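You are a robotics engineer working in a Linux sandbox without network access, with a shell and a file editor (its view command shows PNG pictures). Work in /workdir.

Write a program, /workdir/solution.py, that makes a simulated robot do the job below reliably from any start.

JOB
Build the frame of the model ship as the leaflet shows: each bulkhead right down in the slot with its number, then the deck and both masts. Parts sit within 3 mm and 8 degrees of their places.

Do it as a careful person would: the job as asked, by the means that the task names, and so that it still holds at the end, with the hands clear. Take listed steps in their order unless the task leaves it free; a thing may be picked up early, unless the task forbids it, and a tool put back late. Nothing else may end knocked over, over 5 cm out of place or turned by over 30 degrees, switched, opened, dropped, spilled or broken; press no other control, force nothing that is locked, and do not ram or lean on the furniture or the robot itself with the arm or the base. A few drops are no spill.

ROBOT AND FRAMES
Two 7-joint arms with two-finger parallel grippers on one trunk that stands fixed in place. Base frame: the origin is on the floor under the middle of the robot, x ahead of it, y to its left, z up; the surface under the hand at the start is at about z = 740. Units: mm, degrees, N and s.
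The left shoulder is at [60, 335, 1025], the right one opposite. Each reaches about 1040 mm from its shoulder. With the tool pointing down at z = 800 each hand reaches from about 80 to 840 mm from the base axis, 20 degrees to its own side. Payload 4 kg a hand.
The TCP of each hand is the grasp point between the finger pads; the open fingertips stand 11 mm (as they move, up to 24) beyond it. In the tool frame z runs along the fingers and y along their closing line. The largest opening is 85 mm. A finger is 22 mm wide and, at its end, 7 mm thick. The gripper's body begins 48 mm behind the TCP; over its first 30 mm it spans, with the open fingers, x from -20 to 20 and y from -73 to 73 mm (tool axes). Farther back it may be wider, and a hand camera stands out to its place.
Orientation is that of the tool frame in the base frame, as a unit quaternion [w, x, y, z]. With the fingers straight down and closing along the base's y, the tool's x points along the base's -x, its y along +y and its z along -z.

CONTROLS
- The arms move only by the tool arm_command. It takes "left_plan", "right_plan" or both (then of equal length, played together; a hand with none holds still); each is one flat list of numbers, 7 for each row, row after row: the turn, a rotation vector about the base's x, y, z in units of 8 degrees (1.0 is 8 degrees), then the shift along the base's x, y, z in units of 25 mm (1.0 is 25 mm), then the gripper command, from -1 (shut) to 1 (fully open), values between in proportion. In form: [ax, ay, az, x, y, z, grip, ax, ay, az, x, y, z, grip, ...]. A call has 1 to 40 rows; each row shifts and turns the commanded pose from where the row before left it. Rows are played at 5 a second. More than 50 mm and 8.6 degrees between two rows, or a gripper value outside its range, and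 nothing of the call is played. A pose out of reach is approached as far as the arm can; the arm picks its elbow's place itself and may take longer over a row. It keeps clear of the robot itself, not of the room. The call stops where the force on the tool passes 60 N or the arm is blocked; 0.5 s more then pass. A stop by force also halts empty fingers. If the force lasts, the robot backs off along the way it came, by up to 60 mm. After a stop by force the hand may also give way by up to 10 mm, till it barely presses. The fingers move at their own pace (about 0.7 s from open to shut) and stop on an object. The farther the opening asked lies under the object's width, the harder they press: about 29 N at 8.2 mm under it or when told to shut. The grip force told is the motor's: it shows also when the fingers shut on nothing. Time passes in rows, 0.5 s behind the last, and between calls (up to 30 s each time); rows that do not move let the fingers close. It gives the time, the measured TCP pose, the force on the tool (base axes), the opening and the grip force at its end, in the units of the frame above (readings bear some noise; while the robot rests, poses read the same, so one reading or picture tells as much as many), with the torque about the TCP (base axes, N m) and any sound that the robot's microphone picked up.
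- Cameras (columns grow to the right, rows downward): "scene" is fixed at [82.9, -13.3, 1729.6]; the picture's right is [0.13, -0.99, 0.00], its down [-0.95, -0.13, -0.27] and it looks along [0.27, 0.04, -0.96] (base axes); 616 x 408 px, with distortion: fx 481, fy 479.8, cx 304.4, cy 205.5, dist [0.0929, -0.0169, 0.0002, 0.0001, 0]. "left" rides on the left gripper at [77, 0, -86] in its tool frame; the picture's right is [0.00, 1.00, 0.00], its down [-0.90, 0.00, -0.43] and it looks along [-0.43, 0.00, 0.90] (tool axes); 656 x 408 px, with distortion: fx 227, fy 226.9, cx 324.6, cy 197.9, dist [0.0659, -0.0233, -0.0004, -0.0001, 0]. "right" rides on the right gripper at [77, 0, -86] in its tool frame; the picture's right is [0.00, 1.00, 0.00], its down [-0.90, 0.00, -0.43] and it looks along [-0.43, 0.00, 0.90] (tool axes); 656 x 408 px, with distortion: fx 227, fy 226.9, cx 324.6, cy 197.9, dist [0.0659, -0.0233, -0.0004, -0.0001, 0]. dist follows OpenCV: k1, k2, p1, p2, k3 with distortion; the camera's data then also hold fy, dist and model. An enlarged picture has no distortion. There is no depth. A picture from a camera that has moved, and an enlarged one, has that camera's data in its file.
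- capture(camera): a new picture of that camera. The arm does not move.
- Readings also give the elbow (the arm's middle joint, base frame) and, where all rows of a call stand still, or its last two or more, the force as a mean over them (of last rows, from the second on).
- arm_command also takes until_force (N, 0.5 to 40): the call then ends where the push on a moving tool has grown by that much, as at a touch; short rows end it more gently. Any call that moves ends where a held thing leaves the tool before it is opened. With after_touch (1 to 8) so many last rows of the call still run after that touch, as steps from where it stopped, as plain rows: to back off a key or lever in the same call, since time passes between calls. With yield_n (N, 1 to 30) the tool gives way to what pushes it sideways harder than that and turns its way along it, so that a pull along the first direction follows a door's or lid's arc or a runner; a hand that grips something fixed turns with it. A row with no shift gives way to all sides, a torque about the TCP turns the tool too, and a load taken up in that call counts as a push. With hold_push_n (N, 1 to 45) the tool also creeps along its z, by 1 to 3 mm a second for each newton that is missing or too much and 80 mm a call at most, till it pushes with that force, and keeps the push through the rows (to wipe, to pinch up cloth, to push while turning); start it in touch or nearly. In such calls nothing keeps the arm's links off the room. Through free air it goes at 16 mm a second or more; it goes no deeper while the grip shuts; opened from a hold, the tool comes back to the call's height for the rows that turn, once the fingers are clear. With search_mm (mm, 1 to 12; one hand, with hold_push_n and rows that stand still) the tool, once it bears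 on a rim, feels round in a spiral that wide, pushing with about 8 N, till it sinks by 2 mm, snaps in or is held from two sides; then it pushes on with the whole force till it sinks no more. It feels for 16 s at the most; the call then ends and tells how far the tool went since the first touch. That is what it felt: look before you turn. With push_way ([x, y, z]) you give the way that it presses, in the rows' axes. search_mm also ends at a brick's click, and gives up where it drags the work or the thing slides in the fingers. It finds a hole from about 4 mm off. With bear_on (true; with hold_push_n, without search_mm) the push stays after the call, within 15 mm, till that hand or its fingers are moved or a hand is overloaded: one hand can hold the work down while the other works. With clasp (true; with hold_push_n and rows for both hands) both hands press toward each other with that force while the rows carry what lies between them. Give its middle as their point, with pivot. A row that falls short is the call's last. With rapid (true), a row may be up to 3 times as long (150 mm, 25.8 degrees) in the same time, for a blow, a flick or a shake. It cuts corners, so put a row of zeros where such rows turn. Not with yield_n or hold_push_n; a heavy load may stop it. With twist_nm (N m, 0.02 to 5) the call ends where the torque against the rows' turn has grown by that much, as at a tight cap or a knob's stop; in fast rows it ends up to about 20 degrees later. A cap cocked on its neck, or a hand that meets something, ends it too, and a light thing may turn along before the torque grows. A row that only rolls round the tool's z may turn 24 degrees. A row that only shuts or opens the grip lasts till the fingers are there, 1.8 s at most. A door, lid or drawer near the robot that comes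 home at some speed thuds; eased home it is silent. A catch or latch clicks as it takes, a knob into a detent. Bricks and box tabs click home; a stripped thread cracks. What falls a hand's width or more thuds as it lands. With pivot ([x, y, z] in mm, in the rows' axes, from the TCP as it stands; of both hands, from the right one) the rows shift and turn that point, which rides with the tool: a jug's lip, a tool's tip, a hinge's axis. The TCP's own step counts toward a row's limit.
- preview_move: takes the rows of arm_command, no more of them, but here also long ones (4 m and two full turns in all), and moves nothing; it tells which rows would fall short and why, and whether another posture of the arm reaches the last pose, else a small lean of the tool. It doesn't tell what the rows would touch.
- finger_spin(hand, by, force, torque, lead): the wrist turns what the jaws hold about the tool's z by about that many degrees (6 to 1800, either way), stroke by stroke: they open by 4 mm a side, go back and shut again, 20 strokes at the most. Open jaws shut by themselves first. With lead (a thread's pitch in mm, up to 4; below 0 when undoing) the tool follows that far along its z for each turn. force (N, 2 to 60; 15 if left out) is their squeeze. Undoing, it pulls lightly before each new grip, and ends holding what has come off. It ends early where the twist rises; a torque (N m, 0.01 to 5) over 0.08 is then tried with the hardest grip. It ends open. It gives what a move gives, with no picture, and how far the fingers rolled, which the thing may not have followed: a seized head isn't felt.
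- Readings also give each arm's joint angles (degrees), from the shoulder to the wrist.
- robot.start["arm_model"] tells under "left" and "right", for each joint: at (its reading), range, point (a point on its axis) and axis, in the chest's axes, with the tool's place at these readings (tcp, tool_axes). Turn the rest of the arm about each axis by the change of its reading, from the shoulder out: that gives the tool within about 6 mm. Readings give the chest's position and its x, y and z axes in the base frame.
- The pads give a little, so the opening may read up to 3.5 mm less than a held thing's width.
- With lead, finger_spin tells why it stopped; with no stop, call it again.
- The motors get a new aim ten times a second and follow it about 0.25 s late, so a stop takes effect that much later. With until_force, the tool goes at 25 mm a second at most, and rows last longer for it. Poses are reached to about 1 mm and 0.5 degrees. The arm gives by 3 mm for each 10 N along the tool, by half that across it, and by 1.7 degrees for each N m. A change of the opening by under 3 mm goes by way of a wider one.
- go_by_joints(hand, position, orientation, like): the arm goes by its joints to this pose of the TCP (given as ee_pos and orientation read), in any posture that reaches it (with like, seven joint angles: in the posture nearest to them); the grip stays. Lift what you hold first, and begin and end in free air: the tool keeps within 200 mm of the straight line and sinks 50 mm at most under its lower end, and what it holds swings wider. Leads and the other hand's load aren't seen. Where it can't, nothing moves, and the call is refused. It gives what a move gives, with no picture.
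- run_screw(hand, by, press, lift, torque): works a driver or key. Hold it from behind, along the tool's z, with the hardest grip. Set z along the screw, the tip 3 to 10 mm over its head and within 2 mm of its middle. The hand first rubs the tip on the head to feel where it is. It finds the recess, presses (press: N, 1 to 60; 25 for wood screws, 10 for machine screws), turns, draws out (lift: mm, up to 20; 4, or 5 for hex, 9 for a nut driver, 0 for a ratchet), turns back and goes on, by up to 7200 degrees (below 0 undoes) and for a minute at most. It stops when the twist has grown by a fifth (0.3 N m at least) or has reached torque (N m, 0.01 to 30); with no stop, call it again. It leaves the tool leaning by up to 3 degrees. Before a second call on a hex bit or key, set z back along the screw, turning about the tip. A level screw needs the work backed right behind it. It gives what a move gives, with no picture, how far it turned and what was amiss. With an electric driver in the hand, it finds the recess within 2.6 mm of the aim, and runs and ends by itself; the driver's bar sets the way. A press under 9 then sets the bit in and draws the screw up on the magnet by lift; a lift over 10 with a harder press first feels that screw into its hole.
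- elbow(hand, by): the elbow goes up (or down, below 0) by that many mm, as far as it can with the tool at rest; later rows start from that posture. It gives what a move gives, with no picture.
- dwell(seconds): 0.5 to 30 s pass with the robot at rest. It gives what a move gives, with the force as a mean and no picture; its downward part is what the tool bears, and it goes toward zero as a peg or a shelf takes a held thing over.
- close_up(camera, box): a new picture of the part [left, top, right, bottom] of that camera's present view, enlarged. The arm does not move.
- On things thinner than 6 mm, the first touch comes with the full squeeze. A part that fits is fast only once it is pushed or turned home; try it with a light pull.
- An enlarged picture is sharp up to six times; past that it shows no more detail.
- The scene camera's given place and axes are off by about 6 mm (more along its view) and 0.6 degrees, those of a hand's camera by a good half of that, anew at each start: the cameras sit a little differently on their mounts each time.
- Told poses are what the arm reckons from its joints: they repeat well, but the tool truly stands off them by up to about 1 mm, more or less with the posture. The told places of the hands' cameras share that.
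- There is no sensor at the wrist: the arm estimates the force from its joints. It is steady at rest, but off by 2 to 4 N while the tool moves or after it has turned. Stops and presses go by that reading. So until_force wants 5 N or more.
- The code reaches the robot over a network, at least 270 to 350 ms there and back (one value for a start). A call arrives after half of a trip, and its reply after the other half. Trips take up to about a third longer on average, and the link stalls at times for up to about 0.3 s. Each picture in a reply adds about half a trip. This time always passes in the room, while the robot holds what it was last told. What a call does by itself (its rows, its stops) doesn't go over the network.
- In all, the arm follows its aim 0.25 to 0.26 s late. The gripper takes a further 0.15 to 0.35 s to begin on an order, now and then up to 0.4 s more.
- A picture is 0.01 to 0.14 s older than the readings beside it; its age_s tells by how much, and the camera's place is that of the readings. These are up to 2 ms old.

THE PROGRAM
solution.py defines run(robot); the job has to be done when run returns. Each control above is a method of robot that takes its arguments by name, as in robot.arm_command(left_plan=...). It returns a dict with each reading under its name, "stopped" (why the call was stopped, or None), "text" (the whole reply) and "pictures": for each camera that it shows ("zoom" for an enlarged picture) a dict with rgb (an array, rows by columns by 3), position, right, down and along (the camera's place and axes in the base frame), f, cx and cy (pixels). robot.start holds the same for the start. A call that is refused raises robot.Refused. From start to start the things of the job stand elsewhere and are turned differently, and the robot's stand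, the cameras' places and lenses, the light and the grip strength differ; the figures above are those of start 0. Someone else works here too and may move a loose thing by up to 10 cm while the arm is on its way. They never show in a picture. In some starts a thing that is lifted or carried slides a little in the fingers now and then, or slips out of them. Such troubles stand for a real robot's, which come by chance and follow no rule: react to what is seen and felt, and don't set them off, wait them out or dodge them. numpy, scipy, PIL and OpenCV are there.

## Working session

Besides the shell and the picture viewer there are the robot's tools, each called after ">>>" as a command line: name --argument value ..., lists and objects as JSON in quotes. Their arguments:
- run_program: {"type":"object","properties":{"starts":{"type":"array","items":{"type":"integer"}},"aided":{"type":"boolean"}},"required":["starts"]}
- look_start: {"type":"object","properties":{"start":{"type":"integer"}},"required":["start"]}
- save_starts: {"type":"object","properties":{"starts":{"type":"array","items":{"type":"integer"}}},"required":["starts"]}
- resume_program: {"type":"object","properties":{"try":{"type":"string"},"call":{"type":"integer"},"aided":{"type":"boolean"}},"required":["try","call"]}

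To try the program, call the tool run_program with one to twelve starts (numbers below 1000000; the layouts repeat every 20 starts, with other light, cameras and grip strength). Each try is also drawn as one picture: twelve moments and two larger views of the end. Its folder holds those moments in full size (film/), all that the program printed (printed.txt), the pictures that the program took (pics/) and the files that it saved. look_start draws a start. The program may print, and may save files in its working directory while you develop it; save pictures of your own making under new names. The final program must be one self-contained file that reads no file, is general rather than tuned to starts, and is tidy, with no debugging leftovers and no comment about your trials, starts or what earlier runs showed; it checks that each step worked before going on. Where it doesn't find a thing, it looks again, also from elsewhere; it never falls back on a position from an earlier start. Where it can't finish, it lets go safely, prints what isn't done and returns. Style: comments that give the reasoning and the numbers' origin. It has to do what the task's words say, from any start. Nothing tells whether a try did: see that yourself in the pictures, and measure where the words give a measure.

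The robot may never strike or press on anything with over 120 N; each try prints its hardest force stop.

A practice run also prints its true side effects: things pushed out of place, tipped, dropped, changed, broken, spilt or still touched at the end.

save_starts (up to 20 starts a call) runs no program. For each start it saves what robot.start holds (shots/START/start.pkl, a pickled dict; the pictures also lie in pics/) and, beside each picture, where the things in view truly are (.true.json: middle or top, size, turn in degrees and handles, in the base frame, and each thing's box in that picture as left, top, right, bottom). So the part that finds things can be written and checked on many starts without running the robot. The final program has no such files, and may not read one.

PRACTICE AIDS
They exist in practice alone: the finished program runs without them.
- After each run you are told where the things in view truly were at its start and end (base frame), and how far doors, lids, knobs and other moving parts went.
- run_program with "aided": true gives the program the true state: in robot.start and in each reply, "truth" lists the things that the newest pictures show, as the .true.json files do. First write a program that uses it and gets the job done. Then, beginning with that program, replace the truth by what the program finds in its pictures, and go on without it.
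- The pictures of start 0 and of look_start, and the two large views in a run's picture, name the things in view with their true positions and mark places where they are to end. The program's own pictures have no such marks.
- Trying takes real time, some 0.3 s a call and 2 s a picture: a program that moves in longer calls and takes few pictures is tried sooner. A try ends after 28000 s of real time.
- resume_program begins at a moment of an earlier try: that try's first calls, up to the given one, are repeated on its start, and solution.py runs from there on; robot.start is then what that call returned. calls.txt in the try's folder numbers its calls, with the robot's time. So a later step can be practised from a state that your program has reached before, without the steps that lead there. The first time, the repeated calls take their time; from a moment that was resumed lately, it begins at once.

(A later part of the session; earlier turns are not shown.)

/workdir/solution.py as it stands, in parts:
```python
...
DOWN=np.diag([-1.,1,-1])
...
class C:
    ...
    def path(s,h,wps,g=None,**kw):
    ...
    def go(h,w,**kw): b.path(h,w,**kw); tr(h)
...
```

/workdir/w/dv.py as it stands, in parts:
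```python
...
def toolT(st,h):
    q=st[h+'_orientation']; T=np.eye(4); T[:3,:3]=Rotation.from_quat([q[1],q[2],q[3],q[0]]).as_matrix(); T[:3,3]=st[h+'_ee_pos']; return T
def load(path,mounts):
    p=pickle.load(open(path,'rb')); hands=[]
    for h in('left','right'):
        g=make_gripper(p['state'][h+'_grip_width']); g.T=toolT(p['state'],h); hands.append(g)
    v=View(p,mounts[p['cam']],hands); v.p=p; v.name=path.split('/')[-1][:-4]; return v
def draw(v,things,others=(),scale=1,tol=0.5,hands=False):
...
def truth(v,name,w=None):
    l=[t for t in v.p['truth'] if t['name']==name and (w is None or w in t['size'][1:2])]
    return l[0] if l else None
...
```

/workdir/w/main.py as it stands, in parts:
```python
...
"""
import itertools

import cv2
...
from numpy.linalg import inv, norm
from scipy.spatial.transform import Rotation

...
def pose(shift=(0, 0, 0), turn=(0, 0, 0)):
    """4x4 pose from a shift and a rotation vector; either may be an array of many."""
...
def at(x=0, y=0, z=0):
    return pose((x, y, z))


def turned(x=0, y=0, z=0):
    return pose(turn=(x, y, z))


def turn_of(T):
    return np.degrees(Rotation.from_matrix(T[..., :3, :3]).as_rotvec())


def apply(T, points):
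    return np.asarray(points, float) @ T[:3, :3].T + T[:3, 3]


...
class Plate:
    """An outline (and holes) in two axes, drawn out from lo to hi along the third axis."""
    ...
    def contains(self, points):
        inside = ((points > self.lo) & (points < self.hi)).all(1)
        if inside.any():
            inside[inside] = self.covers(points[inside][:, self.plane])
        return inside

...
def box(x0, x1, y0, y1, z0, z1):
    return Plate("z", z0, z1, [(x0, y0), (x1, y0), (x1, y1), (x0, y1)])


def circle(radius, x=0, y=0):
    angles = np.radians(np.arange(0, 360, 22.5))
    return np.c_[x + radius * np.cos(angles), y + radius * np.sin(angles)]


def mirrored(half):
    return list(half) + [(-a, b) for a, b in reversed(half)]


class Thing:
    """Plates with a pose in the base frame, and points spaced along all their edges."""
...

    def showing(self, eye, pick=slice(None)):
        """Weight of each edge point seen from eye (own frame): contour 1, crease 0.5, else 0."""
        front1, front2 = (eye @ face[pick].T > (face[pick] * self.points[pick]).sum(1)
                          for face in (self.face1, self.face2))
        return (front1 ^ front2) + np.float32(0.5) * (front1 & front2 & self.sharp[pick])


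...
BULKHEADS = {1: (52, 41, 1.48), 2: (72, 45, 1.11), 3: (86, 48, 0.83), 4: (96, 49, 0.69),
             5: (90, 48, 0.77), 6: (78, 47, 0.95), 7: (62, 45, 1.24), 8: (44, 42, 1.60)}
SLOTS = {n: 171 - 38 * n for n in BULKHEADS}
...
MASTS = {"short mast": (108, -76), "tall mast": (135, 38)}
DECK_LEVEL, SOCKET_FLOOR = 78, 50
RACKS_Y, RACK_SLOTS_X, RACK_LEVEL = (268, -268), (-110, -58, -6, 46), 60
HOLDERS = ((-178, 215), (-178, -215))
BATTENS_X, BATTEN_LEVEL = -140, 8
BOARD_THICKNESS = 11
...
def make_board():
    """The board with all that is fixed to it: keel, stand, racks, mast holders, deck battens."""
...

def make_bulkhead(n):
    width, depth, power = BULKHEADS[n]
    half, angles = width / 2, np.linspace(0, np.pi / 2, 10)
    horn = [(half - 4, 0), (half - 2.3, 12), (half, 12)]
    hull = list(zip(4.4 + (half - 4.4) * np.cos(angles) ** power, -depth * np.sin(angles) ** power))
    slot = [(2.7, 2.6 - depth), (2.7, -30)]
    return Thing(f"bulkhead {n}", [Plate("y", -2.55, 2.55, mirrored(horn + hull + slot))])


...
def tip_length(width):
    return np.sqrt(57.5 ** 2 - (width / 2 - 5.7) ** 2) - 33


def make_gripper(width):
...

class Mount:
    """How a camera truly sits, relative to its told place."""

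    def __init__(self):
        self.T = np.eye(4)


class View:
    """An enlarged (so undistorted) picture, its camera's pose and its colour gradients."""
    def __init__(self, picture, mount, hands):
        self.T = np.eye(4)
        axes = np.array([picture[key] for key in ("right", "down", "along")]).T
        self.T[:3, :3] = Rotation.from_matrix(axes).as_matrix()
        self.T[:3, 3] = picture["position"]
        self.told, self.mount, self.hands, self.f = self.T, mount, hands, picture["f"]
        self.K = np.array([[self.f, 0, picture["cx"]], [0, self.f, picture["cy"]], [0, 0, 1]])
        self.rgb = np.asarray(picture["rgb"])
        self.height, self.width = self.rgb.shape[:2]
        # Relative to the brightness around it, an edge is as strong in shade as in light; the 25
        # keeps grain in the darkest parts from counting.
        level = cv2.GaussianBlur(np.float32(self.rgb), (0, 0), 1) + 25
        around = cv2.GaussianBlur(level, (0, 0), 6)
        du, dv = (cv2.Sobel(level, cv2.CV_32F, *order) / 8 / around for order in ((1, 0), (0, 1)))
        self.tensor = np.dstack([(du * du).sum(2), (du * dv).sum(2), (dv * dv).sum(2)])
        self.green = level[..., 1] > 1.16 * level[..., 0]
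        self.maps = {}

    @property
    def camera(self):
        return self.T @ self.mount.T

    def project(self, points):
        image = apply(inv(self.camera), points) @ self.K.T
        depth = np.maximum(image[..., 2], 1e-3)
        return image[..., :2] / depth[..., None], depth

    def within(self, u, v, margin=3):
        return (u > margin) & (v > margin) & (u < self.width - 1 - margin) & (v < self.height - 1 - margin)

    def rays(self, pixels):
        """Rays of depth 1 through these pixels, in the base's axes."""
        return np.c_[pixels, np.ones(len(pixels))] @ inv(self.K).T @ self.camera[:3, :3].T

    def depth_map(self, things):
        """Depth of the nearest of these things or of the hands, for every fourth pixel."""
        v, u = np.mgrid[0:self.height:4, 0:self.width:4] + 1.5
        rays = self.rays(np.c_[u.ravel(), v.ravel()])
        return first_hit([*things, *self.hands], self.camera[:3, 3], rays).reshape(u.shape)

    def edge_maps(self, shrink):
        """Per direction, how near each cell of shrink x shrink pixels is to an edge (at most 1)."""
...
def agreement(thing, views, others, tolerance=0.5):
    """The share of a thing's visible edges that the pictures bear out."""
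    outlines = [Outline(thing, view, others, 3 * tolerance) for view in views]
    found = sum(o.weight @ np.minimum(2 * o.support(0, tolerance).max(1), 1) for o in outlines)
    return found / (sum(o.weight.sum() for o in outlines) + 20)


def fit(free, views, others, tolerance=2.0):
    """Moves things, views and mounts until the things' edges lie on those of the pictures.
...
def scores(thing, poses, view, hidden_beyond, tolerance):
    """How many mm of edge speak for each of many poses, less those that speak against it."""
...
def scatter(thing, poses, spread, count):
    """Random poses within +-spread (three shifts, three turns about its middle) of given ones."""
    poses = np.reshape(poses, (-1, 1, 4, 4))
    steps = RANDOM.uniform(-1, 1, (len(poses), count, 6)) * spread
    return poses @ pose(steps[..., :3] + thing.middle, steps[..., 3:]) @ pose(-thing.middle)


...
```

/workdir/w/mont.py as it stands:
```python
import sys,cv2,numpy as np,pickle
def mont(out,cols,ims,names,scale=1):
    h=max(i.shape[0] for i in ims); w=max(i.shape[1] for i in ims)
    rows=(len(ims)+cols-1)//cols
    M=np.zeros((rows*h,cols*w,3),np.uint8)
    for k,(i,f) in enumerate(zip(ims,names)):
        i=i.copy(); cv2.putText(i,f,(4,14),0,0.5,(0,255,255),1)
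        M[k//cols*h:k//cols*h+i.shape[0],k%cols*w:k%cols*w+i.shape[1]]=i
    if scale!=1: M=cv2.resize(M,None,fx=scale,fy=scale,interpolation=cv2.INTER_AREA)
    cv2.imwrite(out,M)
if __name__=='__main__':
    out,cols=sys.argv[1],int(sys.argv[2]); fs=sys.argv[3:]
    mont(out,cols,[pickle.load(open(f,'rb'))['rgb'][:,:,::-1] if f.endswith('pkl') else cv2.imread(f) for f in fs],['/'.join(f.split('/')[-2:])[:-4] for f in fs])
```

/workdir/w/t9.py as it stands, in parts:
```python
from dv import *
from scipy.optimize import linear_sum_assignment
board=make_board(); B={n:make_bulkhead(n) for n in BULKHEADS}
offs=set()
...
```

View /workdir/w/a.png

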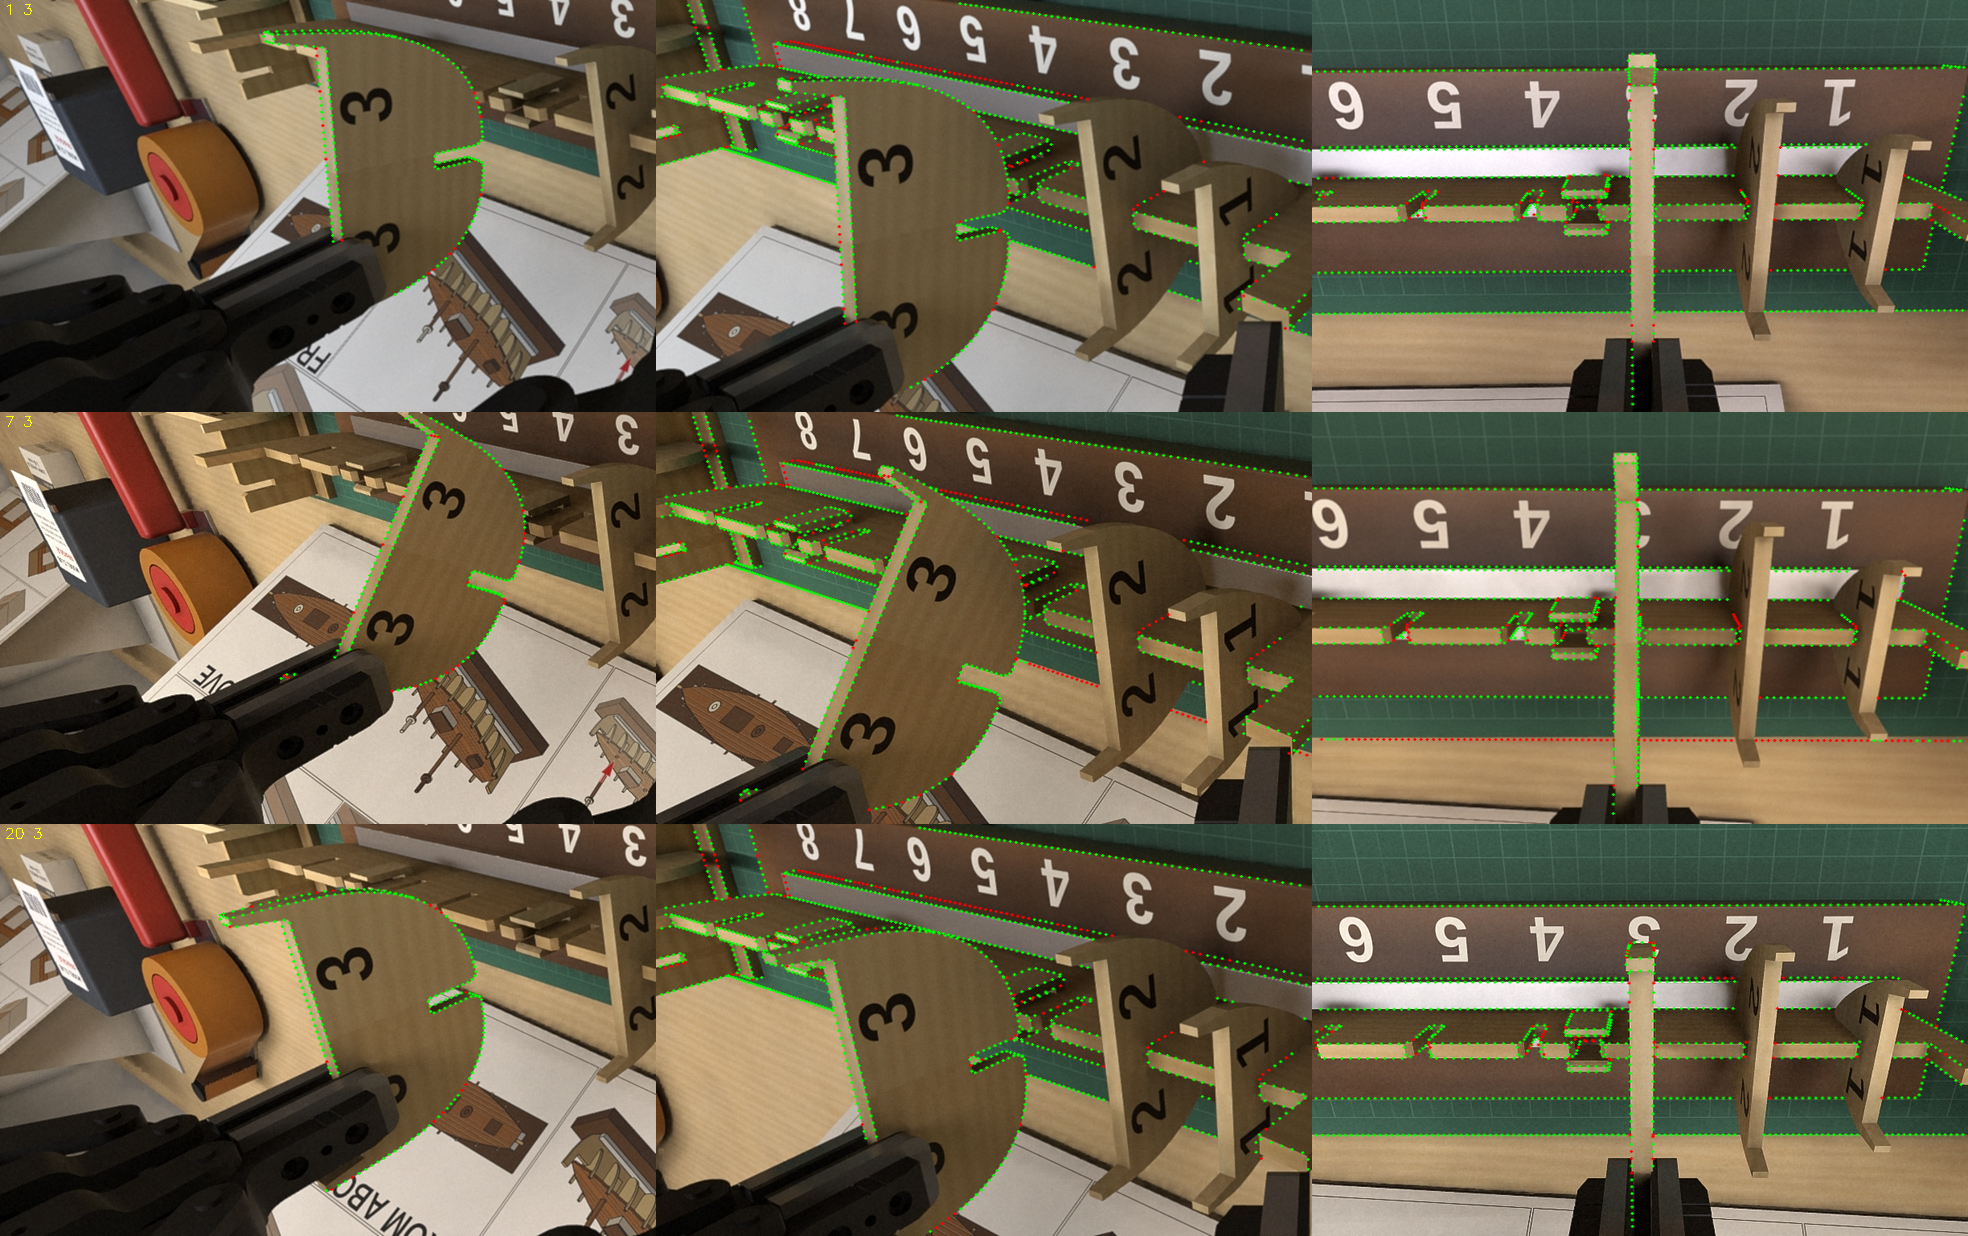

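```bash
cd /workdir && python3 - <<'E'
p='w/src/2_kit.py'; s=open(p).read()
s=s[:s.index('def make_bulkhead')]+'''def tip_length(opening):
    """How far the fingertips stand beyond the TCP: they swing on links 57.5 mm long."""
    return np.sqrt(57.5 ** 2 - (opening / 2 - 5.7) ** 2) - 33


@functools.lru_cache(None)
def gripper_shape(opening, margin):
    y, tip = opening / 2, tip_length(opening)
    # Half width, outer face, rear end and front end of the pad, its back, knuckle and links.
    finger = [(11, y + 7.5, tip - 38, tip), (7.5, y + 14, tip - 38, tip - 6), (19.5, y + 14, -60, tip - 38),
              (13.5, y + 31.5, -60, tip - 43), (13.5, y / 2 + 50, -60, tip - 65)]
    boxes = [(-x, x, *sorted((s * y, s * outer)), rear, front)
             for x, outer, rear, front in finger for s in (1, -1)]
    palm, wrist, camera = (-20, 20, -73, 73, -110, -48), (-45, 45, -45, 45, -350, -78), (45, 108, -24, 24, -135, -72)
    return Thing("hand", [box(x0 - margin, x1 + margin, y0 - margin, y1 + margin, z0, z1)
                          for x0, x1, y0, y1, z0, z1 in boxes + [palm, wrist, camera]], 3)


def gripper(tool, opening, margin=0):
    shape = copy.copy(gripper_shape(round(opening), margin))
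    shape.T = tool
    return shape


class Grip:
    """A way to hold a piece: the tool's pose in the piece's axes and the width between the pads.
    The fingers come and go opened by gap more. Among possible grips a low rank is preferred."""

    def __init__(self, fingertips, width, gap, rank):
        self.T = fingertips @ at(z=-tip_length(width))
        self.width, self.gap, self.rank = width, gap, rank


class Piece(Thing):
    """place: its pose in the ship; stands: where the kit keeps such pieces (both in keel axes);
    entry: how far above its place it first meets the ship; turns: those that leave it the same."""

    def __init__(self, name, plates, place, stands, entry, turns, grips):
        super().__init__(name, plates)
        self.place, self.stands, self.entry, self.grips = place, np.array(stands), entry, grips
        self.twins = np.array([turned(z=angle) for angle in turns])


def make_bulkhead(n):
    """Origin in the middle of the top edge; a horn stands up at either end of that edge."""
    width, depth, power = BULKHEADS[n]
    half, angles = width / 2, np.linspace(0, np.pi / 2, 10)
    horn = [(half - 4, 0), (half - 2.3, 12), (half, 12)]
    hull = list(zip(4.4 + (half - 4.4) * np.cos(angles) ** power, -depth * np.sin(angles) ** power))
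    slot = [(2.7, 2.6 - depth), (2.7, -30)]
    # Held beside the keel rather than over it, nearly the whole pad lies on the wood.
    beside = 19 if width > 60 else 17
    grips = []
    for side, flip in itertools.product((0, 180), (0, 180)):
        grips.append(Grip(turned(z=side) @ at(beside, 0, -32) @ DOWN @ turned(z=flip), 5, 10, flip / 6))
    stands = [pose((x, y, RACK_LEVEL), (0, 0, 90)) for y in RACKS_Y for x in RACK_SLOTS_X]
    return Piece(f"bulkhead {n}", [Plate("y", -2.55, 2.55, mirrored(horn + hull + slot))],
                 at(0, SLOTS[n], DECK_LEVEL), stands, depth - 10, (0, 180), grips)


def make_deck():
    """Origin on the underside. It is held by the ends of its cabin."""
    side = [(15.7, 150.2)] + [(BULKHEADS[n][0] / 2 - 5.6, y) for n, y in SLOTS.items()] + [(2.6, -163)]
    holes = [circle(4.7, 0, y) for _, y in MASTS.values()]
    cabin, hatch = box(-14.8, 14.8, -41, 8.7, 3, 17.7), box(-10, 10, 88, 112, 3, 8.7)
    grips = [Grip(at(0, -16.1, 5) @ DOWN @ turned(z=flip), 49.7, 14, 0) for flip in (0, 180)]
    return Piece("deck", [Plate("z", 0, 3, mirrored(side), *holes), cabin, hatch], at(z=DECK_LEVEL),
                 [at(BATTENS_X, 5, BATTEN_LEVEL)], 16, (0,), grips)


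def make_mast(name):
    """Origin at the foot. It is held by the pin above its collar."""
    length, y = MASTS[name]
    collar = Plate("z", length - 24.2, length - 21.8, circle(10.1))
    turns = range(0, 360, 5)
    grips = [Grip(turned(z=turn) @ at(z=length - 18) @ DOWN, 7.7, 14, 0) for turn in turns]
    return Piece(name, [Plate("z", 0.8, length, circle(3.85)), collar], at(0, y, SOCKET_FLOOR),
                 [at(*place) for place in HOLDERS], 31, turns, grips)


'''
open(p,'w').write(s)
p='w/src/1_geom.py'; s=open(p).read()
s=s.replace("import itertools\n","import copy\nimport functools\nimport itertools\n").replace("from scipy.spatial","from scipy.optimize import linear_sum_assignment\nfrom scipy.spatial")
s=s.replace('''def turn_of(T):''','''DOWN = turned(y=180)  # fingers down, closing along y, the camera on the robot's side


def turn_of(T):''')
s=s.replace('''    def showing(self''','''    @property
    def centre(self):
        return apply(self.T, self.middle)

    @property
    def cloud(self):
        return apply(self.T, self.points)

    def overlaps(self, other):
        for a, b in ((self, other), (other, self)):
            points = apply(inv(a.T) @ b.T, b.points)
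            if any(plate.contains(points).any() for plate in a.plates):
                return True
        return False

    def showing(self''')
open(p,'w').write(s)
E
cat > w/src/4_hand.py <<'E'
# ---------------------------------------------------------------------------------------------
# The hands
# ---------------------------------------------------------------------------------------------

class Setback(Exception):
    """A step did not work out; the piece in question is taken up afresh."""


class Hand:
    def __init__(self, robot, name, readings):
        self.robot, self.name, self.readings = robot, name, readings
        self.side = 1 if name == "left" else -1
        self.other = None
        self.aim, self.opening = self.T, self.width
        self.piece = self.grip = self.hold = None  # hold: the piece's pose in tool axes
        self.lens = robot.start["pictures"][name]
        self.camera, self.mount = inv(self.T) @ camera_pose(self.lens), Mount()

    @property
    def T(self):
        w, x, y, z = self.readings[self.name + "_orientation"]
        turn = np.degrees(Rotation.from_quat([x, y, z, w]).as_rotvec())
        return pose(self.readings[self.name + "_ee_pos"], turn)

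    @property
    def width(self):
        return self.readings[self.name + "_grip_width"]

    def upright(self, x, y, z, heading=0):
        return at(x, y, z) @ turned(z=self.side * heading) @ DOWN

    def heading(self, tool):
        """The tool's turn about the vertical. From the working posture the wrist can turn nearly
        all the way round in the sense counted here, but only some 25 degrees against it."""
        quat = Rotation.from_matrix((tool @ DOWN)[..., :3, :3]).as_quat()
        return (self.side * np.degrees(2 * np.arctan2(quat[..., 2], quat[..., 3])) + 45) % 360 - 45

    def strain(self, tool):
        """How awkward tool poses are: leaning, far round, or on the other hand's side."""
        lean, heading = np.degrees(np.arccos(np.clip(-tool[..., 2, 2], -1, 1))), self.heading(tool)
        cost = lean + abs(heading) / 8 + np.maximum(-self.side * tool[..., 1, 3], 0) / 4
        return np.where((lean < 62) & (heading > -20) & (heading < 290), cost, np.inf)

    def unwind(self):
        """Takes up the working posture: elbow up and out, the wrist free to turn."""
        self.move(at(z=max(0, 1120 - self.T[2, 3])) @ self.T, opening=85)
        self.readings.update(self.robot.go_by_joints(
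            hand=self.name, position=[420, self.side * 260, 1120], orientation=[0, 0, 1, 0],
            like=[-25, 22, -50, 88, 17, 78, 155]))
        self.aim = self.T

    def rows(self, poses, step):
        rows, last = [], self.aim
        for tool in poses:
            turn, shift = turn_of(tool @ inv(last)), tool[:3, 3] - last[:3, 3]
            count = int(max(norm(shift) / step, norm(turn) / 8.3)) + 1
            rows += [[*(turn / count / 8), *(shift / count / 25), min(self.opening / 42.5 - 1, 1)]] * count
            last = tool
        return np.array(rows)

    def move(self, *poses, step=45, opening=None, **feel):
        """Goes through these poses in straight lines. Tells whether it got to the last one."""
        if opening is not None:
            self.opening = opening
        rows = self.rows(poses, step)
        for first in range(0, len(rows), 40):
            plan = {self.name + "_plan": rows[first:first + 40].ravel().tolist()}
            self.readings.update(self.robot.arm_command(**plan, **feel))
            if self.readings["stopped"]:
                break
        # Rows add to the commanded pose, which isn't told. The reading stands within 1 mm of it,
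        # so it only nudges the reckoning, except where the arm stopped short.
        miss = inv(poses[-1]) @ self.T
        arrived = not self.readings["stopped"] and norm(miss[:3, 3]) < 3 and norm(turn_of(miss)) < 2
        self.aim = poses[-1] @ pose(0.3 * miss[:3, 3], 0.3 * turn_of(miss)) if arrived else self.T
        if self.piece:
            self.piece.T = self.T @ self.hold
            self.check_hold()
        return arrived

    def check_hold(self):
        if self.width < 1.5:
            self.piece = None
            raise Setback("it slipped out of the fingers")

    def fingers(self, opening):
        self.move(self.aim, opening=opening)

    def look(self, point, radius):
        """An enlarged picture of what lies within radius of the point."""
        x, y, depth = apply(inv(self.T @ self.camera), point)
        lens, depth = self.lens, max(depth, 20)
        size = np.array(np.shape(lens["rgb"])[1::-1])
        half = size / 2 * np.clip(radius * lens["f"] / depth / (size[1] / 2), 1 / 6, 1)
        middle = np.array([x, y]) * lens["f"] / depth + (lens["cx"], lens["cy"])
        middle = np.clip(middle, half, size - half)
        reply = self.robot.close_up(camera=self.name, box=[int(v) for v in (*(middle - half), *(middle + half))])
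        self.readings.update(reply)
        return View(reply["pictures"]["zoom"], self.mount, [gripper(h.T, h.width) for h in (self, self.other)])


E
cat > w/src/5_job.py <<'E'
# ---------------------------------------------------------------------------------------------
# The job
# ---------------------------------------------------------------------------------------------

TABLE = 740      # rough height of the surface; the pictures then give the true one
SEEN = 0.62      # share of edges borne out: 0.8 or more for a right pose, under 0.5 for a wrong one
TOUCH = 8        # N; safely above the 2 to 4 N by which the force reading errs in motion
ALLOWED = 3      # mm, and in proportion 8 degrees: the job's tolerance
GOOD = 1.8       # mm; a piece that seems farther off than this is set again
CREEP = (1, 1, 0.3, 0.03, 0.03, 0.2)  # the board lies loose on the table and may shift a little


class Builder:
    def __init__(self, robot):
        readings = dict(robot.start)
        self.robot = robot
        self.hands = left, right = [Hand(robot, name, readings) for name in ("left", "right")]
        left.other, right.other = right, left
        self.board = make_board()
        # The table, and the room behind the board, where the leaflet stands leaning back.
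        behind = [(-900, -99), (-900, -BOARD_THICKNESS), (72, -BOARD_THICKNESS), (165, 260), (900, 260), (900, -99)]
        self.room = Thing("room", [Plate("y", -900, 900, behind)], 1000)
        self.bulkheads = [make_bulkhead(n) for n in BULKHEADS]
        self.deck, self.masts = make_deck(), [make_mast(name) for name in MASTS]
        self.pieces = [*self.bulkheads, self.deck, *self.masts]
        self.done = set()

    @property
    def things(self):
        return [thing for thing in (self.board, *self.pieces) if thing.T is not None]

    @property
    def resting(self):
        return [thing for thing in self.things if thing not in [hand.piece for hand in self.hands]]

    # ----- Moving about -----

    def is_free(self, tool, opening, piece, margin=0):
        """Whether a hand at this pose keeps clear of everything but the piece."""
        self.room.T = self.board.T
        shape = gripper(tool, opening, margin)
        return not any(shape.overlaps(thing) for thing in (self.room, *self.resting) if thing is not piece)

    def safe_height(self, hand, start, end, gap):
        """The TCP's height at which hand and load pass over all that stands along the way."""
        shapes = [gripper_shape(round(hand.width), 0).points]
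        if hand.piece:
            shapes.append(apply(hand.hold, hand.piece.points))
        hang = max(-(shape @ tool[2, :3]).min() for shape in shapes for tool in (start, end))
        points = np.vstack([thing.cloud for thing in self.resting])
        way, to = end[:2, 3] - start[:2, 3], points[:, :2] - start[:2, 3]
        beside = norm(to - np.clip(to @ way / (way @ way + 1e-6), 0, 1)[:, None] * way, axis=1)
        near = beside < 60 + (hand.piece.radius if hand.piece else 0)
        return points[near, 2].max(initial=self.board.T[2, 3]) + hang + gap

    def travel(self, hand, goal, opening=None):
        """Up, across and down. A load gets room enough to slide the length of a pad."""
        height = self.safe_height(hand, hand.aim, goal, 50 if hand.piece else 20)
        up, over = (at(z=max(0, height - tool[2, 3])) @ tool for tool in (hand.aim, goal))
        way = [up, over, goal]
        headings = hand.heading(up), hand.heading(over)
        if abs(headings[0] - headings[1]) > 150:  # the short way round might pass the wrist's stop
            way.insert(1, hand.upright(*(up[:3, 3] + over[:3, 3]) / 2, np.mean(headings)))
        way = [b for a, b in zip([hand.aim] + way, way) if not np.allclose(a, b, atol=0.01)] or [goal]
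        if not hand.move(*way, step=40 if hand.piece else 48, opening=opening):
            raise Setback(f"the {hand.name} hand did not get to where it was sent")

    def station(self, hand, tool, opening=None):
        """Takes an empty hand to a place to look from, or as far above it as is needed."""
        lift = max(0, self.safe_height(hand, tool, tool, 25) - tool[2, 3])
        self.travel(hand, at(z=lift) @ tool, opening)

    def park(self, hand):
        rest = self.board.T @ hand.upright(-20, hand.side * 290, 220, 45)
        if norm(rest[:3, 3] - hand.T[:3, 3]) > 10:
            self.travel(hand, rest)

    # ----- Finding things -----

    def fit_with_board(self, free, views, tolerance):
        """Fits the board along with these; whatever rests on it goes where it goes."""
        before = self.board.T
        fit({self.board: CREEP, **free}, views, self.things, tolerance)
        self.ride_along(before, free)

    def ride_along(self, before, but=()):
        for thing in self.resting:
            if thing is not self.board and thing not in but:
                thing.T = self.board.T @ inv(before) @ thing.T

    def find_board(self):
        """Searches the whole table from above, from further viewpoints if need be."""
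        before = self.board.T
        for x, y, z in ((420, 260, 1120), (320, 200, 1200), (480, 330, 1200)):
            for hand in self.hands:
                hand.move(at(z=max(0, z - hand.T[2, 3])) @ hand.aim, hand.upright(x, hand.side * y, z, hand.heading(hand.T) / 2),
                          hand.upright(x, hand.side * y, z))
            views = [hand.look((x, 0, TABLE), 1000) for hand in self.hands]
            guesses = scatter(self.board, at(500, 0, TABLE + BOARD_THICKNESS), (280, 280, 15, 0, 0, 45), 60000)
            search(self.board, guesses, (1, 1, 1, 0, 0, 1), views, [], 12)
            unsure = {view: (3, 3, 3, 0.4, 0.4, 0.4) for view in views}
            fit({self.board: (5, 5, 5, 0.03, 0.03, 1), **unsure}, views, [], 4)
            # The loose pieces hide some of the board, so less of it is asked for.
            if agreement(self.board, views, [], 1) > 0.5:
                if before is not None:
                    self.ride_along(before)
                return
        self.board.T = before
        raise Setback("the board with the keel was not found")

    def calibrate(self):
        """Finds how the cameras sit by seeing the keel from four sides with each of them, and
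        tells from the same round which piece stands where: no two have the same outline."""
        views = []
        for hand in self.hands:
            s = hand.side
            stations = [(at(-60, s * 40, 140) @ turned(y=-30) @ DOWN, (0, s * 50, 50), 90),
                        (hand.upright(30, s * 60, 150), (0, s * 50, 50), 90),
                        (hand.upright(-30, s * 60, 150, 170), (0, s * 50, 50), 90),
                        (hand.upright(-50, s * 130, 160, 90), (0, s * 70, 50), 90),
                        (hand.upright(-40, s * 268, 190, 20), (-70, s * 268, 50), 125),
                        (hand.upright(-120, s * 280, 210, 20), (-120, s * 240, 50), 125)]
            for tool, point, radius in stations:
                self.station(hand, self.board.T @ tool)
                views.append(hand.look(apply(self.board.T, point), radius))
            self.park(hand)
        # The task gives the mounts' errors as some 3 mm and 0.35 degrees.
        free = {self.board: (5, 5, 5, 0.03, 0.03, 1), **{hand.mount: (3, 3, 3, 0.4, 0.4, 0.4) for hand in self.hands}}
        for tolerance in (6, 3, 1.5):
            fit(free, views, [], tolerance)
        if agreement(self.board, views, []) < SEEN:
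            raise Setback("the views of the keel do not agree")
        depths = [view.depth_map([self.board]) + 3 for view in views]
        for kind in (self.bulkheads, [self.deck], self.masts):
            stands = self.board.T @ kind[0].stands
            match = [sum(scores(piece, stands, view, depth, 0.7) for view, depth in zip(views, depths))
                     for piece in kind]
            for piece, index in zip(kind, linear_sum_assignment(match, maximize=True)[1]):
                piece.T = stands[index]

    def locate(self, piece, views, doubt, spread):
        """Measures a piece together with the board. Where it isn't about as expected (doubt), it
        is searched for within spread. Tells whether it was made out."""
        expected = piece.T
        self.fit_with_board({piece: doubt}, views, 2)
        first, share = piece.T, agreement(piece, views, self.things)
        if share < 0.75:
            search(piece, scatter(piece, expected, spread, 20000), spread, views, self.things, 2.5)
            self.fit_with_board({piece: doubt}, views, 1)
            if agreement(piece, views, self.things) < share:
                piece.T = first
        return agreement(piece, views, self.things) > SEEN

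    def see_resting(self, piece, views):
        return self.locate(piece, views, (2,) * 6, (10, 10, 10, 8, 8, 8))

    def see_held(self, hand):
        """Measures the piece in the hand. It can only have slid in the plane of the pads."""
        piece = hand.piece
        views = [h.look(piece.centre - (0, 0, 20), min(piece.radius + 25, 120)) for h in (hand.other, hand)]
        hand.check_hold()
        across = abs(hand.hold[1, :3])
        slides = np.r_[across < 0.95, across > 0.3]
        if not self.locate(piece, views, np.where(slides, 3, 0.5), slides * np.repeat([55, 60], 3)):
            piece.T = hand.T @ hand.hold
            return False
        hand.hold = inv(hand.T) @ piece.T
        if agreement(self.board, views, self.things) < 0.5:
            raise Setback("the keel is no longer where it was")
        return True

    def inspect(self, piece):
        """Two close views of a resting piece: from the side, then from where it will be taken."""
        hand, grip = next(self.ways_to_take(piece), (None, None))
        if hand:
            tool = piece.T @ grip.T
            above = hand.upright(*tool[:3, 3] + (0, 0, 65), hand.heading(tool))
        else:
            hand = self.hands[int(piece.centre[1] < 0)]
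            above = hand.upright(*piece.centre + (0, 0, 120))
        self.park(hand.other)
        views = []
        # Sideways along the fingers' closing line: toward the robot, or else to the hand's side.
        aside = min((above @ at(0, y, -25) for y in (85, -85)), key=lambda T: T[0, 3] - hand.side * T[1, 3] / 2)
        for tool in (aside, above):
            self.station(hand, tool, 50)
            views.append(hand.look(piece.centre, min(piece.radius + 15, 120)))
        return self.see_resting(piece, views)

    def find(self, piece):
        if not self.inspect(piece):
            self.find_board()
            if not self.inspect(piece):
                raise Setback("it was not found")

    # ----- Taking and setting in -----

    def offset(self, piece):
        """The piece's pose relative to its place, for the nearest of its equal turns."""
        options = inv(self.board.T @ piece.place) @ piece.T @ piece.twins
        return options[norm(turn_of(options), axis=1).argmin()]

    def misfit(self, piece):
        """How far the piece is off its place, in mm; 8 degrees count as 3 mm."""
        offset = self.offset(piece)
        return max(norm(offset[:3, 3]), norm(apply(offset, piece.middle) - piece.middle),
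                   norm(turn_of(offset)) * ALLOWED / 8)

    def seat_for(self, hand, piece, hold, width):
        """The handiest of the piece's equal poses in the ship for this hold, or None."""
        places = piece.place @ piece.twins
        tools = self.board.T @ places @ inv(hold)
        strain = hand.strain(tools)
        for index in np.argsort(strain)[:np.isfinite(strain).sum()]:
            if self.is_free(tools[index], width, piece, -1):
                return places[index]
        return None

    def ways_to_take(self, piece):
        """Hands and grips for which there is room, the handiest first."""
        tools = piece.T @ np.array([grip.T for grip in piece.grips])
        options = [(strain + grip.rank, hand, grip, tool) for hand in self.hands
                   for strain, grip, tool in zip(hand.strain(tools), piece.grips, tools) if strain < np.inf]
        for _, hand, grip, tool in sorted(options, key=lambda option: option[0]):
            if self.is_free(tool, grip.width, piece) and all(
                    self.is_free(tool @ at(z=-back), grip.width + grip.gap, piece, 1) for back in (0, 20, 40)):
                yield hand, grip

    def take(self, piece):
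        hand, grip = next(self.ways_to_take(piece), (None, None))
        if not hand:
            raise Setback("there is no room for the fingers around it")
        tool = piece.T @ grip.T
        self.park(hand.other)
        self.travel(hand, tool @ at(z=-50), grip.width + grip.gap)
        self.close_on(hand, piece, grip)
        hand.move(at(z=45) @ hand.aim, step=15)
        return hand

    def close_on(self, hand, piece, grip):
        tool = piece.T @ grip.T
        hand.move(tool, step=5, until_force=TOUCH)
        if norm(hand.T[:3, 3] - tool[:3, 3]) > 4:
            self.let_go(hand, hand.opening)
            raise Setback("the fingers met something on the way in")
        hand.fingers(0)
        if abs(hand.width - grip.width) > 3.5:
            self.let_go(hand, grip.width + grip.gap)
            raise Setback("the fingers did not shut on it")
        hand.piece, hand.grip, hand.hold = piece, grip, inv(grip.T)

    def let_go(self, hand, opening):
        hand.piece = None
        hand.fingers(opening)
        hand.move(hand.aim @ at(z=-50), step=20)

    def set_in(self, hand):
        """Carries the held piece over its place, lines it up by sight and lowers it by touch. It is
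        only let go once it is seen to be down: a piece left jammed on the rim would fall off."""
        piece, watcher, seat = hand.piece, hand.other, None
        hover = piece.entry + 7
        for _ in range(14):
            best = self.seat_for(hand, piece, hand.hold, hand.width)
            if best is None:
                raise Setback("it cannot be set in the way it is held")
            goal = self.board.T @ best
            tool = goal @ inv(hand.hold)
            off = inv(goal) @ piece.T
            height, sideways = off[2, 3], norm(self.offset(piece)[:2, 3])
            if seat is None or norm(turn_of(off)) > 90:
                self.park(watcher)
                self.travel(hand, at(z=hover + 50) @ tool)
                beside = at(-20, piece.place[1, 3] + piece.middle[1] + watcher.side * 150, 150)
                self.station(watcher, self.board.T @ beside @ turned(x=-30 * watcher.side) @ DOWN, 10)
            elif self.misfit(piece) < ALLOWED:
                self.let_go(hand, hand.grip.width + hand.grip.gap)
                return
            elif abs(height - hover) < 4 and sideways < 2.5 and norm(turn_of(self.offset(piece))) < 2.5:
                hand.move(at(z=hover) @ tool, at(z=-5) @ tool, step=5, until_force=TOUCH)
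            else:
                rise = at(z=max(0, hover - height)) @ hand.aim
                hand.move(rise, at(z=max(hover, height)) @ tool, at(z=hover) @ tool, step=20)
            seat = best
            if not self.see_held(hand) and not self.see_held(hand):
                raise Setback("it could not be made out in the hand")
        raise Setback("it would not go down into its place")

    def put_down(self, hand, place):
        """Lowers the held piece where it was taken from, till it touches, and lets it go."""
        tool = place @ inv(hand.hold)
        self.park(hand.other)
        self.travel(hand, at(z=50) @ tool)
        hand.move(at(z=-60) @ tool, step=5, until_force=TOUCH)
        self.let_go(hand, hand.grip.width + hand.grip.gap)

    def install(self, piece):
        """Finds, takes and sets in the piece until it is seen to sit right."""
        for attempt in range(6):
            good = GOOD if attempt < 3 else ALLOWED
            try:
                self.find(piece)
                if self.misfit(piece) < good:
                    return True
                origin = piece.T
                hand = self.take(piece)
                self.set_in(hand)
                views = [h.look(piece.centre, min(piece.radius + 15, 120)) for h in self.hands]
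                if self.see_resting(piece, views) and self.misfit(piece) < good:
                    return True
            except Setback as reason:
                print(f"{piece.name}: {reason}")
                for hand in self.hands:
                    if hand.piece:
                        self.put_down(hand, origin)
        return False

    def build(self):
        for hand in self.hands:
            hand.unwind()
        self.find_board()
        self.calibrate()
        for piece in self.pieces:
            if not self.install(piece):
                return
            self.done.add(piece)
            for hand in self.hands:
                self.park(hand)


def run(robot):
    builder = Builder(robot)
    try:
        builder.build()
    except (Setback, robot.Refused) as reason:
        print(f"Stopped: {reason}")
    left = [piece.name for piece in builder.pieces if piece not in builder.done]
    print("Not done: " + ", ".join(left) if left else "The ship's frame is built.")
E
python3 - <<'E'
p='/workdir/w/src/3_see.py'; s=open(p).read()
a=s.index("        self.T = np.eye(4)\n        axes"); b=s.index("        self.K = ")
s=s[:a]+'''        self.T = self.told = camera_pose(picture)
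        self.mount, self.hands, self.f = mount, hands, picture["f"]
'''+s[b:]
s=s.replace('''class Mount:''','''def camera_pose(picture):
    return pose(picture["position"], turn_of(np.array([picture[key] for key in ("right", "down", "along")]).T))


class Mount:''')
open(p,'w').write(s)
E
cat > w/hooks.py <<'E'


# ===================== DEV HOOKS =====================
import pickle as _pk, traceback as _tb, time as _tm
np.set_printoptions(precision=1,suppress=True,linewidth=200)
_S={'n':0,'b':None,'log':None,'truth':None}
def _L(*a):
    b=_S['b']; t=b.hands[0].readings.get('t') if b and hasattr(b,'hands') else 0
    print(t,*a,file=_S['log'],flush=True)
def _p6(T): return np.r_[T[:3,3],turn_of(T)]
def _rel(T):
    b=_S['b']; return T if b.board.T is None else inv(b.board.T)@T
def _tr(piece):
    T=_S['b'].hands[0].readings.get('truth') or []
    for t in T:
        if t['name']==piece.name or (t['name']=='bulkhead' and piece.name[:4]=='bulk' and t['size'][1]==BULKHEADS[int(piece.name[-1])][0]):
            return f"TRUE d={piece.centre-t['centre']} tilt {t['tilt']} yaw {t['yaw']}"
    return ''
def _wrap(cls,name,after=None,before=None):
    f=getattr(cls,name,None)
    if f is None: return
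    def g(self,*a,**k):
        if before: before(self,*a,**k)
        try: r=f(self,*a,**k)
        except Exception as e:
            _L('  EXC in',name,repr(e))
            if name=='move': after(self,None,*a,**k)
            raise
        if after: after(self,r,*a,**k)
        return r
    setattr(cls,name,g)
def _mv(h,r,*poses,**k):
    R=h.readings; T=_rel(poses[-1]); m=inv(poses[-1])@h.T
    ex=[x[:120] for x in R['text'].split('\n') if not x.startswith(('left_','right_','t:','chest','truth','left joints','right joints')) and 'as was asked' not in x and 'rows' not in x[:5]]
    _L('  mv',h.name[0],T[:3,3],'hd',int(h.heading(poses[-1])),'z',np.round(T[:3,2]*100).astype(int),'ok' if r else 'SHORT',h.T[:3,3]-poses[-1][:3,3],round(norm(turn_of(m)),1),'F',R[h.name+'_wrist_force'],'w',h.width,np.round(R[h.name+'_joint angles']).astype(int),'UF' if 'until_force' in k else '',ex or '')
_wrap(Hand,'move',_mv)
_vi=View.__init__
def _vinit(self,picture,mount,hands):
    _vi(self,picture,mount,hands); b=_S['b']; _S['n']+=1; self.id=_S['n']
    R=b.hands[0].readings
    p=dict(picture); p['rgb']=cv2.imencode('.png',np.asarray(p['rgb']))[1]
    p.update(cam=next((h.name for h in b.hands if h.mount is mount),'scene'),state={k:v for k,v in R.items() if k not in('pictures','arm_model','truth')},truth=R.get('truth'),
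             mounts={h.name:h.mount.T for h in b.hands},things={t.name:t.T for t in b.things})
    _pk.dump(p,open(f'v{self.id:03d}.pkl','wb'))
View.__init__=_vinit
def _loc(b,r,piece,views,*a,**k):
    _L('LOC',piece.name,[v.id for v in views],'OK' if r else 'FAIL','agr',[round(float(agreement(piece,[v],b.things)),2) for v in views],'brd',round(float(agreement(b.board,views,b.things)),2),'off',_p6(b.offset(piece)),'misfit',round(b.misfit(piece),1),'B',_p6(b.board.T)[[0,1,2,5]],_tr(piece))
_wrap(Builder,'locate',_loc)
for _n in('install','take','set_in','put_down','find_board','calibrate','hunt','hand_over','inspect','review','nudge'):
    _wrap(Builder,_n,before=(lambda n:lambda b,*a,**k:_L('==',n,*[getattr(x,'name','') for x in a]))(_n))
_wrap(Builder,'close_on',before=lambda b,h,p,g:_L('== close_on',h.name,'grip',_p6(g.T),g.width,g.rank))
_wrap(Builder,'calibrate',lambda b,r:_L('CAL',_p6(b.board.T),[_p6(h.mount.T) for h in b.hands],[_rel(p.T)[:2,3].round().astype(int).tolist() for p in b.pieces]))
_wrap(Builder,'__init__',before=lambda b,r:_S.update(b=b))
_srch=search
def search(thing,guesses,*a,**k):
    t=_tm.process_time(); r=_srch(thing,guesses,*a,**k); _L('  search',thing.name,np.size(guesses)//16,round(_tm.process_time()-t,1),'s'); return r
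_run=run
def run(robot):
    _S['log']=open('log.txt','w')
    try: _run(robot)
    except Exception: _L(_tb.format_exc()); print(_tb.format_exc()[-400:])
    _L('END cpu',round(_tm.process_time()),'views',_S['n'])
E
cat > w/mk.sh <<'E'
#!/bin/bash
# usage: mk.sh [extra dev files]; "final" builds the clean file
cd /workdir; cat w/src/[1-9]*.py > w/main.py
if [ "$1" = final ]; then cp w/main.py solution.py; else cat w/main.py w/hooks.py "$@" > solution.py; fi
python3 -c "import solution" && wc -l solution.py
E
chmod +x w/mk.sh; w/mk.sh
python3 - <<'E'
s=open('/workdir/w/dv.py').read()
s=s.replace("g=make_gripper(p['state'][h+'_grip_width']); g.T=toolT(p['state'],h); hands.append(g)","hands.append(gripper(toolT(p['state'],h),p['state'][h+'_grip_width']))")
s=s.replace("def load(path,mounts):\n    p=pickle.load(open(path,'rb')); hands=[]","def load(path,mounts=None):\n    p=pickle.load(open(path,'rb')); hands=[]\n    if p['rgb'].ndim<3: p['rgb']=cv2.imdecode(p['rgb'],1)\n    if mounts is None:\n        mounts={h:Mount() for h in('left','right','scene')}\n        for h,T in p['mounts'].items(): mounts[h].T=T")
open('/workdir/w/dv.py','w').write(s)
E
python3 - <<'E'
import sys,pickle,time; sys.path.insert(0,'/workdir/w')
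from dv import *
class R: start=pickle.load(open('/workdir/shots/1/start.pkl','rb'))
b=Builder(R); b.board.T=at(493,0,751)
for p,k in zip(b.pieces,[1,7,4,2,6,0,3,5,0,1,0]): p.T=b.board.T@p.stands[k]
for p in b.pieces:
    t=time.time(); h,g=next(b.ways_to_take(p)); s=b.seat_for(h,p,inv(g.T),g.width)
    print(p.name,len(p.points),h.name,(inv(b.board.T)@p.T@g.T)[:3,3],h.heading(p.T@g.T).round(),(s@g.T)[:3,3],h.heading(s@g.T).round(),round(time.time()-t,2)); p.T=b.board.T@s
E
```

```text
1056 solution.py
bulkhead 1 316 left [-58.   285.    52.41] 90.0 [ 17.   133.    70.41] 0.0 0.07Traceback (most recent call last):
  File "<stdin>", line 7, in <module>
StopIteration
```

```bash
cd /workdir && wc -l w/src/*; python3 - <<'E'
import json,glob,numpy as np
for s in range(20):
    T={}
    for f in glob.glob(f'/workdir/shots/{s}/pics/*.true.json'):
        d=json.load(open(f)); d=d if isinstance(d,list) else d.get('things',d.get('truth'))
        for t in d: T[t['name']]=t
    k=np.array(T['keel']['centre'][:2]); l=T['ship leaflet']
    print(s,k,np.array(l['centre'][:2])-k,l['yaw'],end=' | ')
E
cat > w/t11.py <<'E'
from dv import *
L=[]
for s,n in((1,'wide_left'),(1,'wide_right'),(5,'end_scene'),(9,'wide_left'),(9,'wide_right'),(12,'wide_left')):
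    M,KT=mounts(s); v=load(f'runs/008_start{s}/{n}.pkl',M); t=truth(v,'ship leaflet')
    th=Thing('l',[Plate('y',-210,210,[(-96,0),(96,0),(32,265)])],8); th.T=pose(t['centre'][:2]+[740],(0,0,t['yaw']+90))
    L.append(draw(v,[th]))
mont('w/a.png',3,L,['']*6)
E
python3 w/t11.py
```

```text
  182 w/src/1_geom.py
  129 w/src/2_kit.py
  245 w/src/3_see.py
  101 w/src/4_hand.py
  337 w/src/5_job.py
  994 total
0 [443.   0.] [214.  39.] -94.0 | 1 [493.   0.] [218. -77.] -89.0 | 2 [443.   0.] [241.  19.] -86.0 | 3 [493. -50.] [208. -69.] -95.0 | 4 [493.  50.] [230.  -1.] -100.0 | 5 [443.  50.] [212. -18.] -87.0 | 6 [443.   0.] [244. -36.] -96.0 | 7 [443. 100.] [207. -96.] -94.0 | 8 [543.   0.] [ 219. -110.] -82.0 | 9 [543.   0.] [228.  20.] -85.0 | 10 [493. -50.] [224.  71.] -94.0 | 11 [543.   0.] [221.  51.] -97.0 | 12 [543. -50.] [234.  18.] -87.0 | 13 [443.  50.] [227. -27.] -97.0 | Traceback (most recent call last):
  File "<stdin>", line 7, in <module>
KeyError: 'ship leaflet'
Traceback (most recent call last):
  File "/workdir/w/t11.py", line 5, in <module>
    th=Thing('l',[Plate('y',-210,210,[(-96,0),(96,0),(32,265)])],8); th.T=pose(t['centre'][:2]+[740],(0,0,t['yaw']+90))
                                                                               ~^^^^^^^^^^
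TypeError: 'NoneType' object is not subscriptable
```

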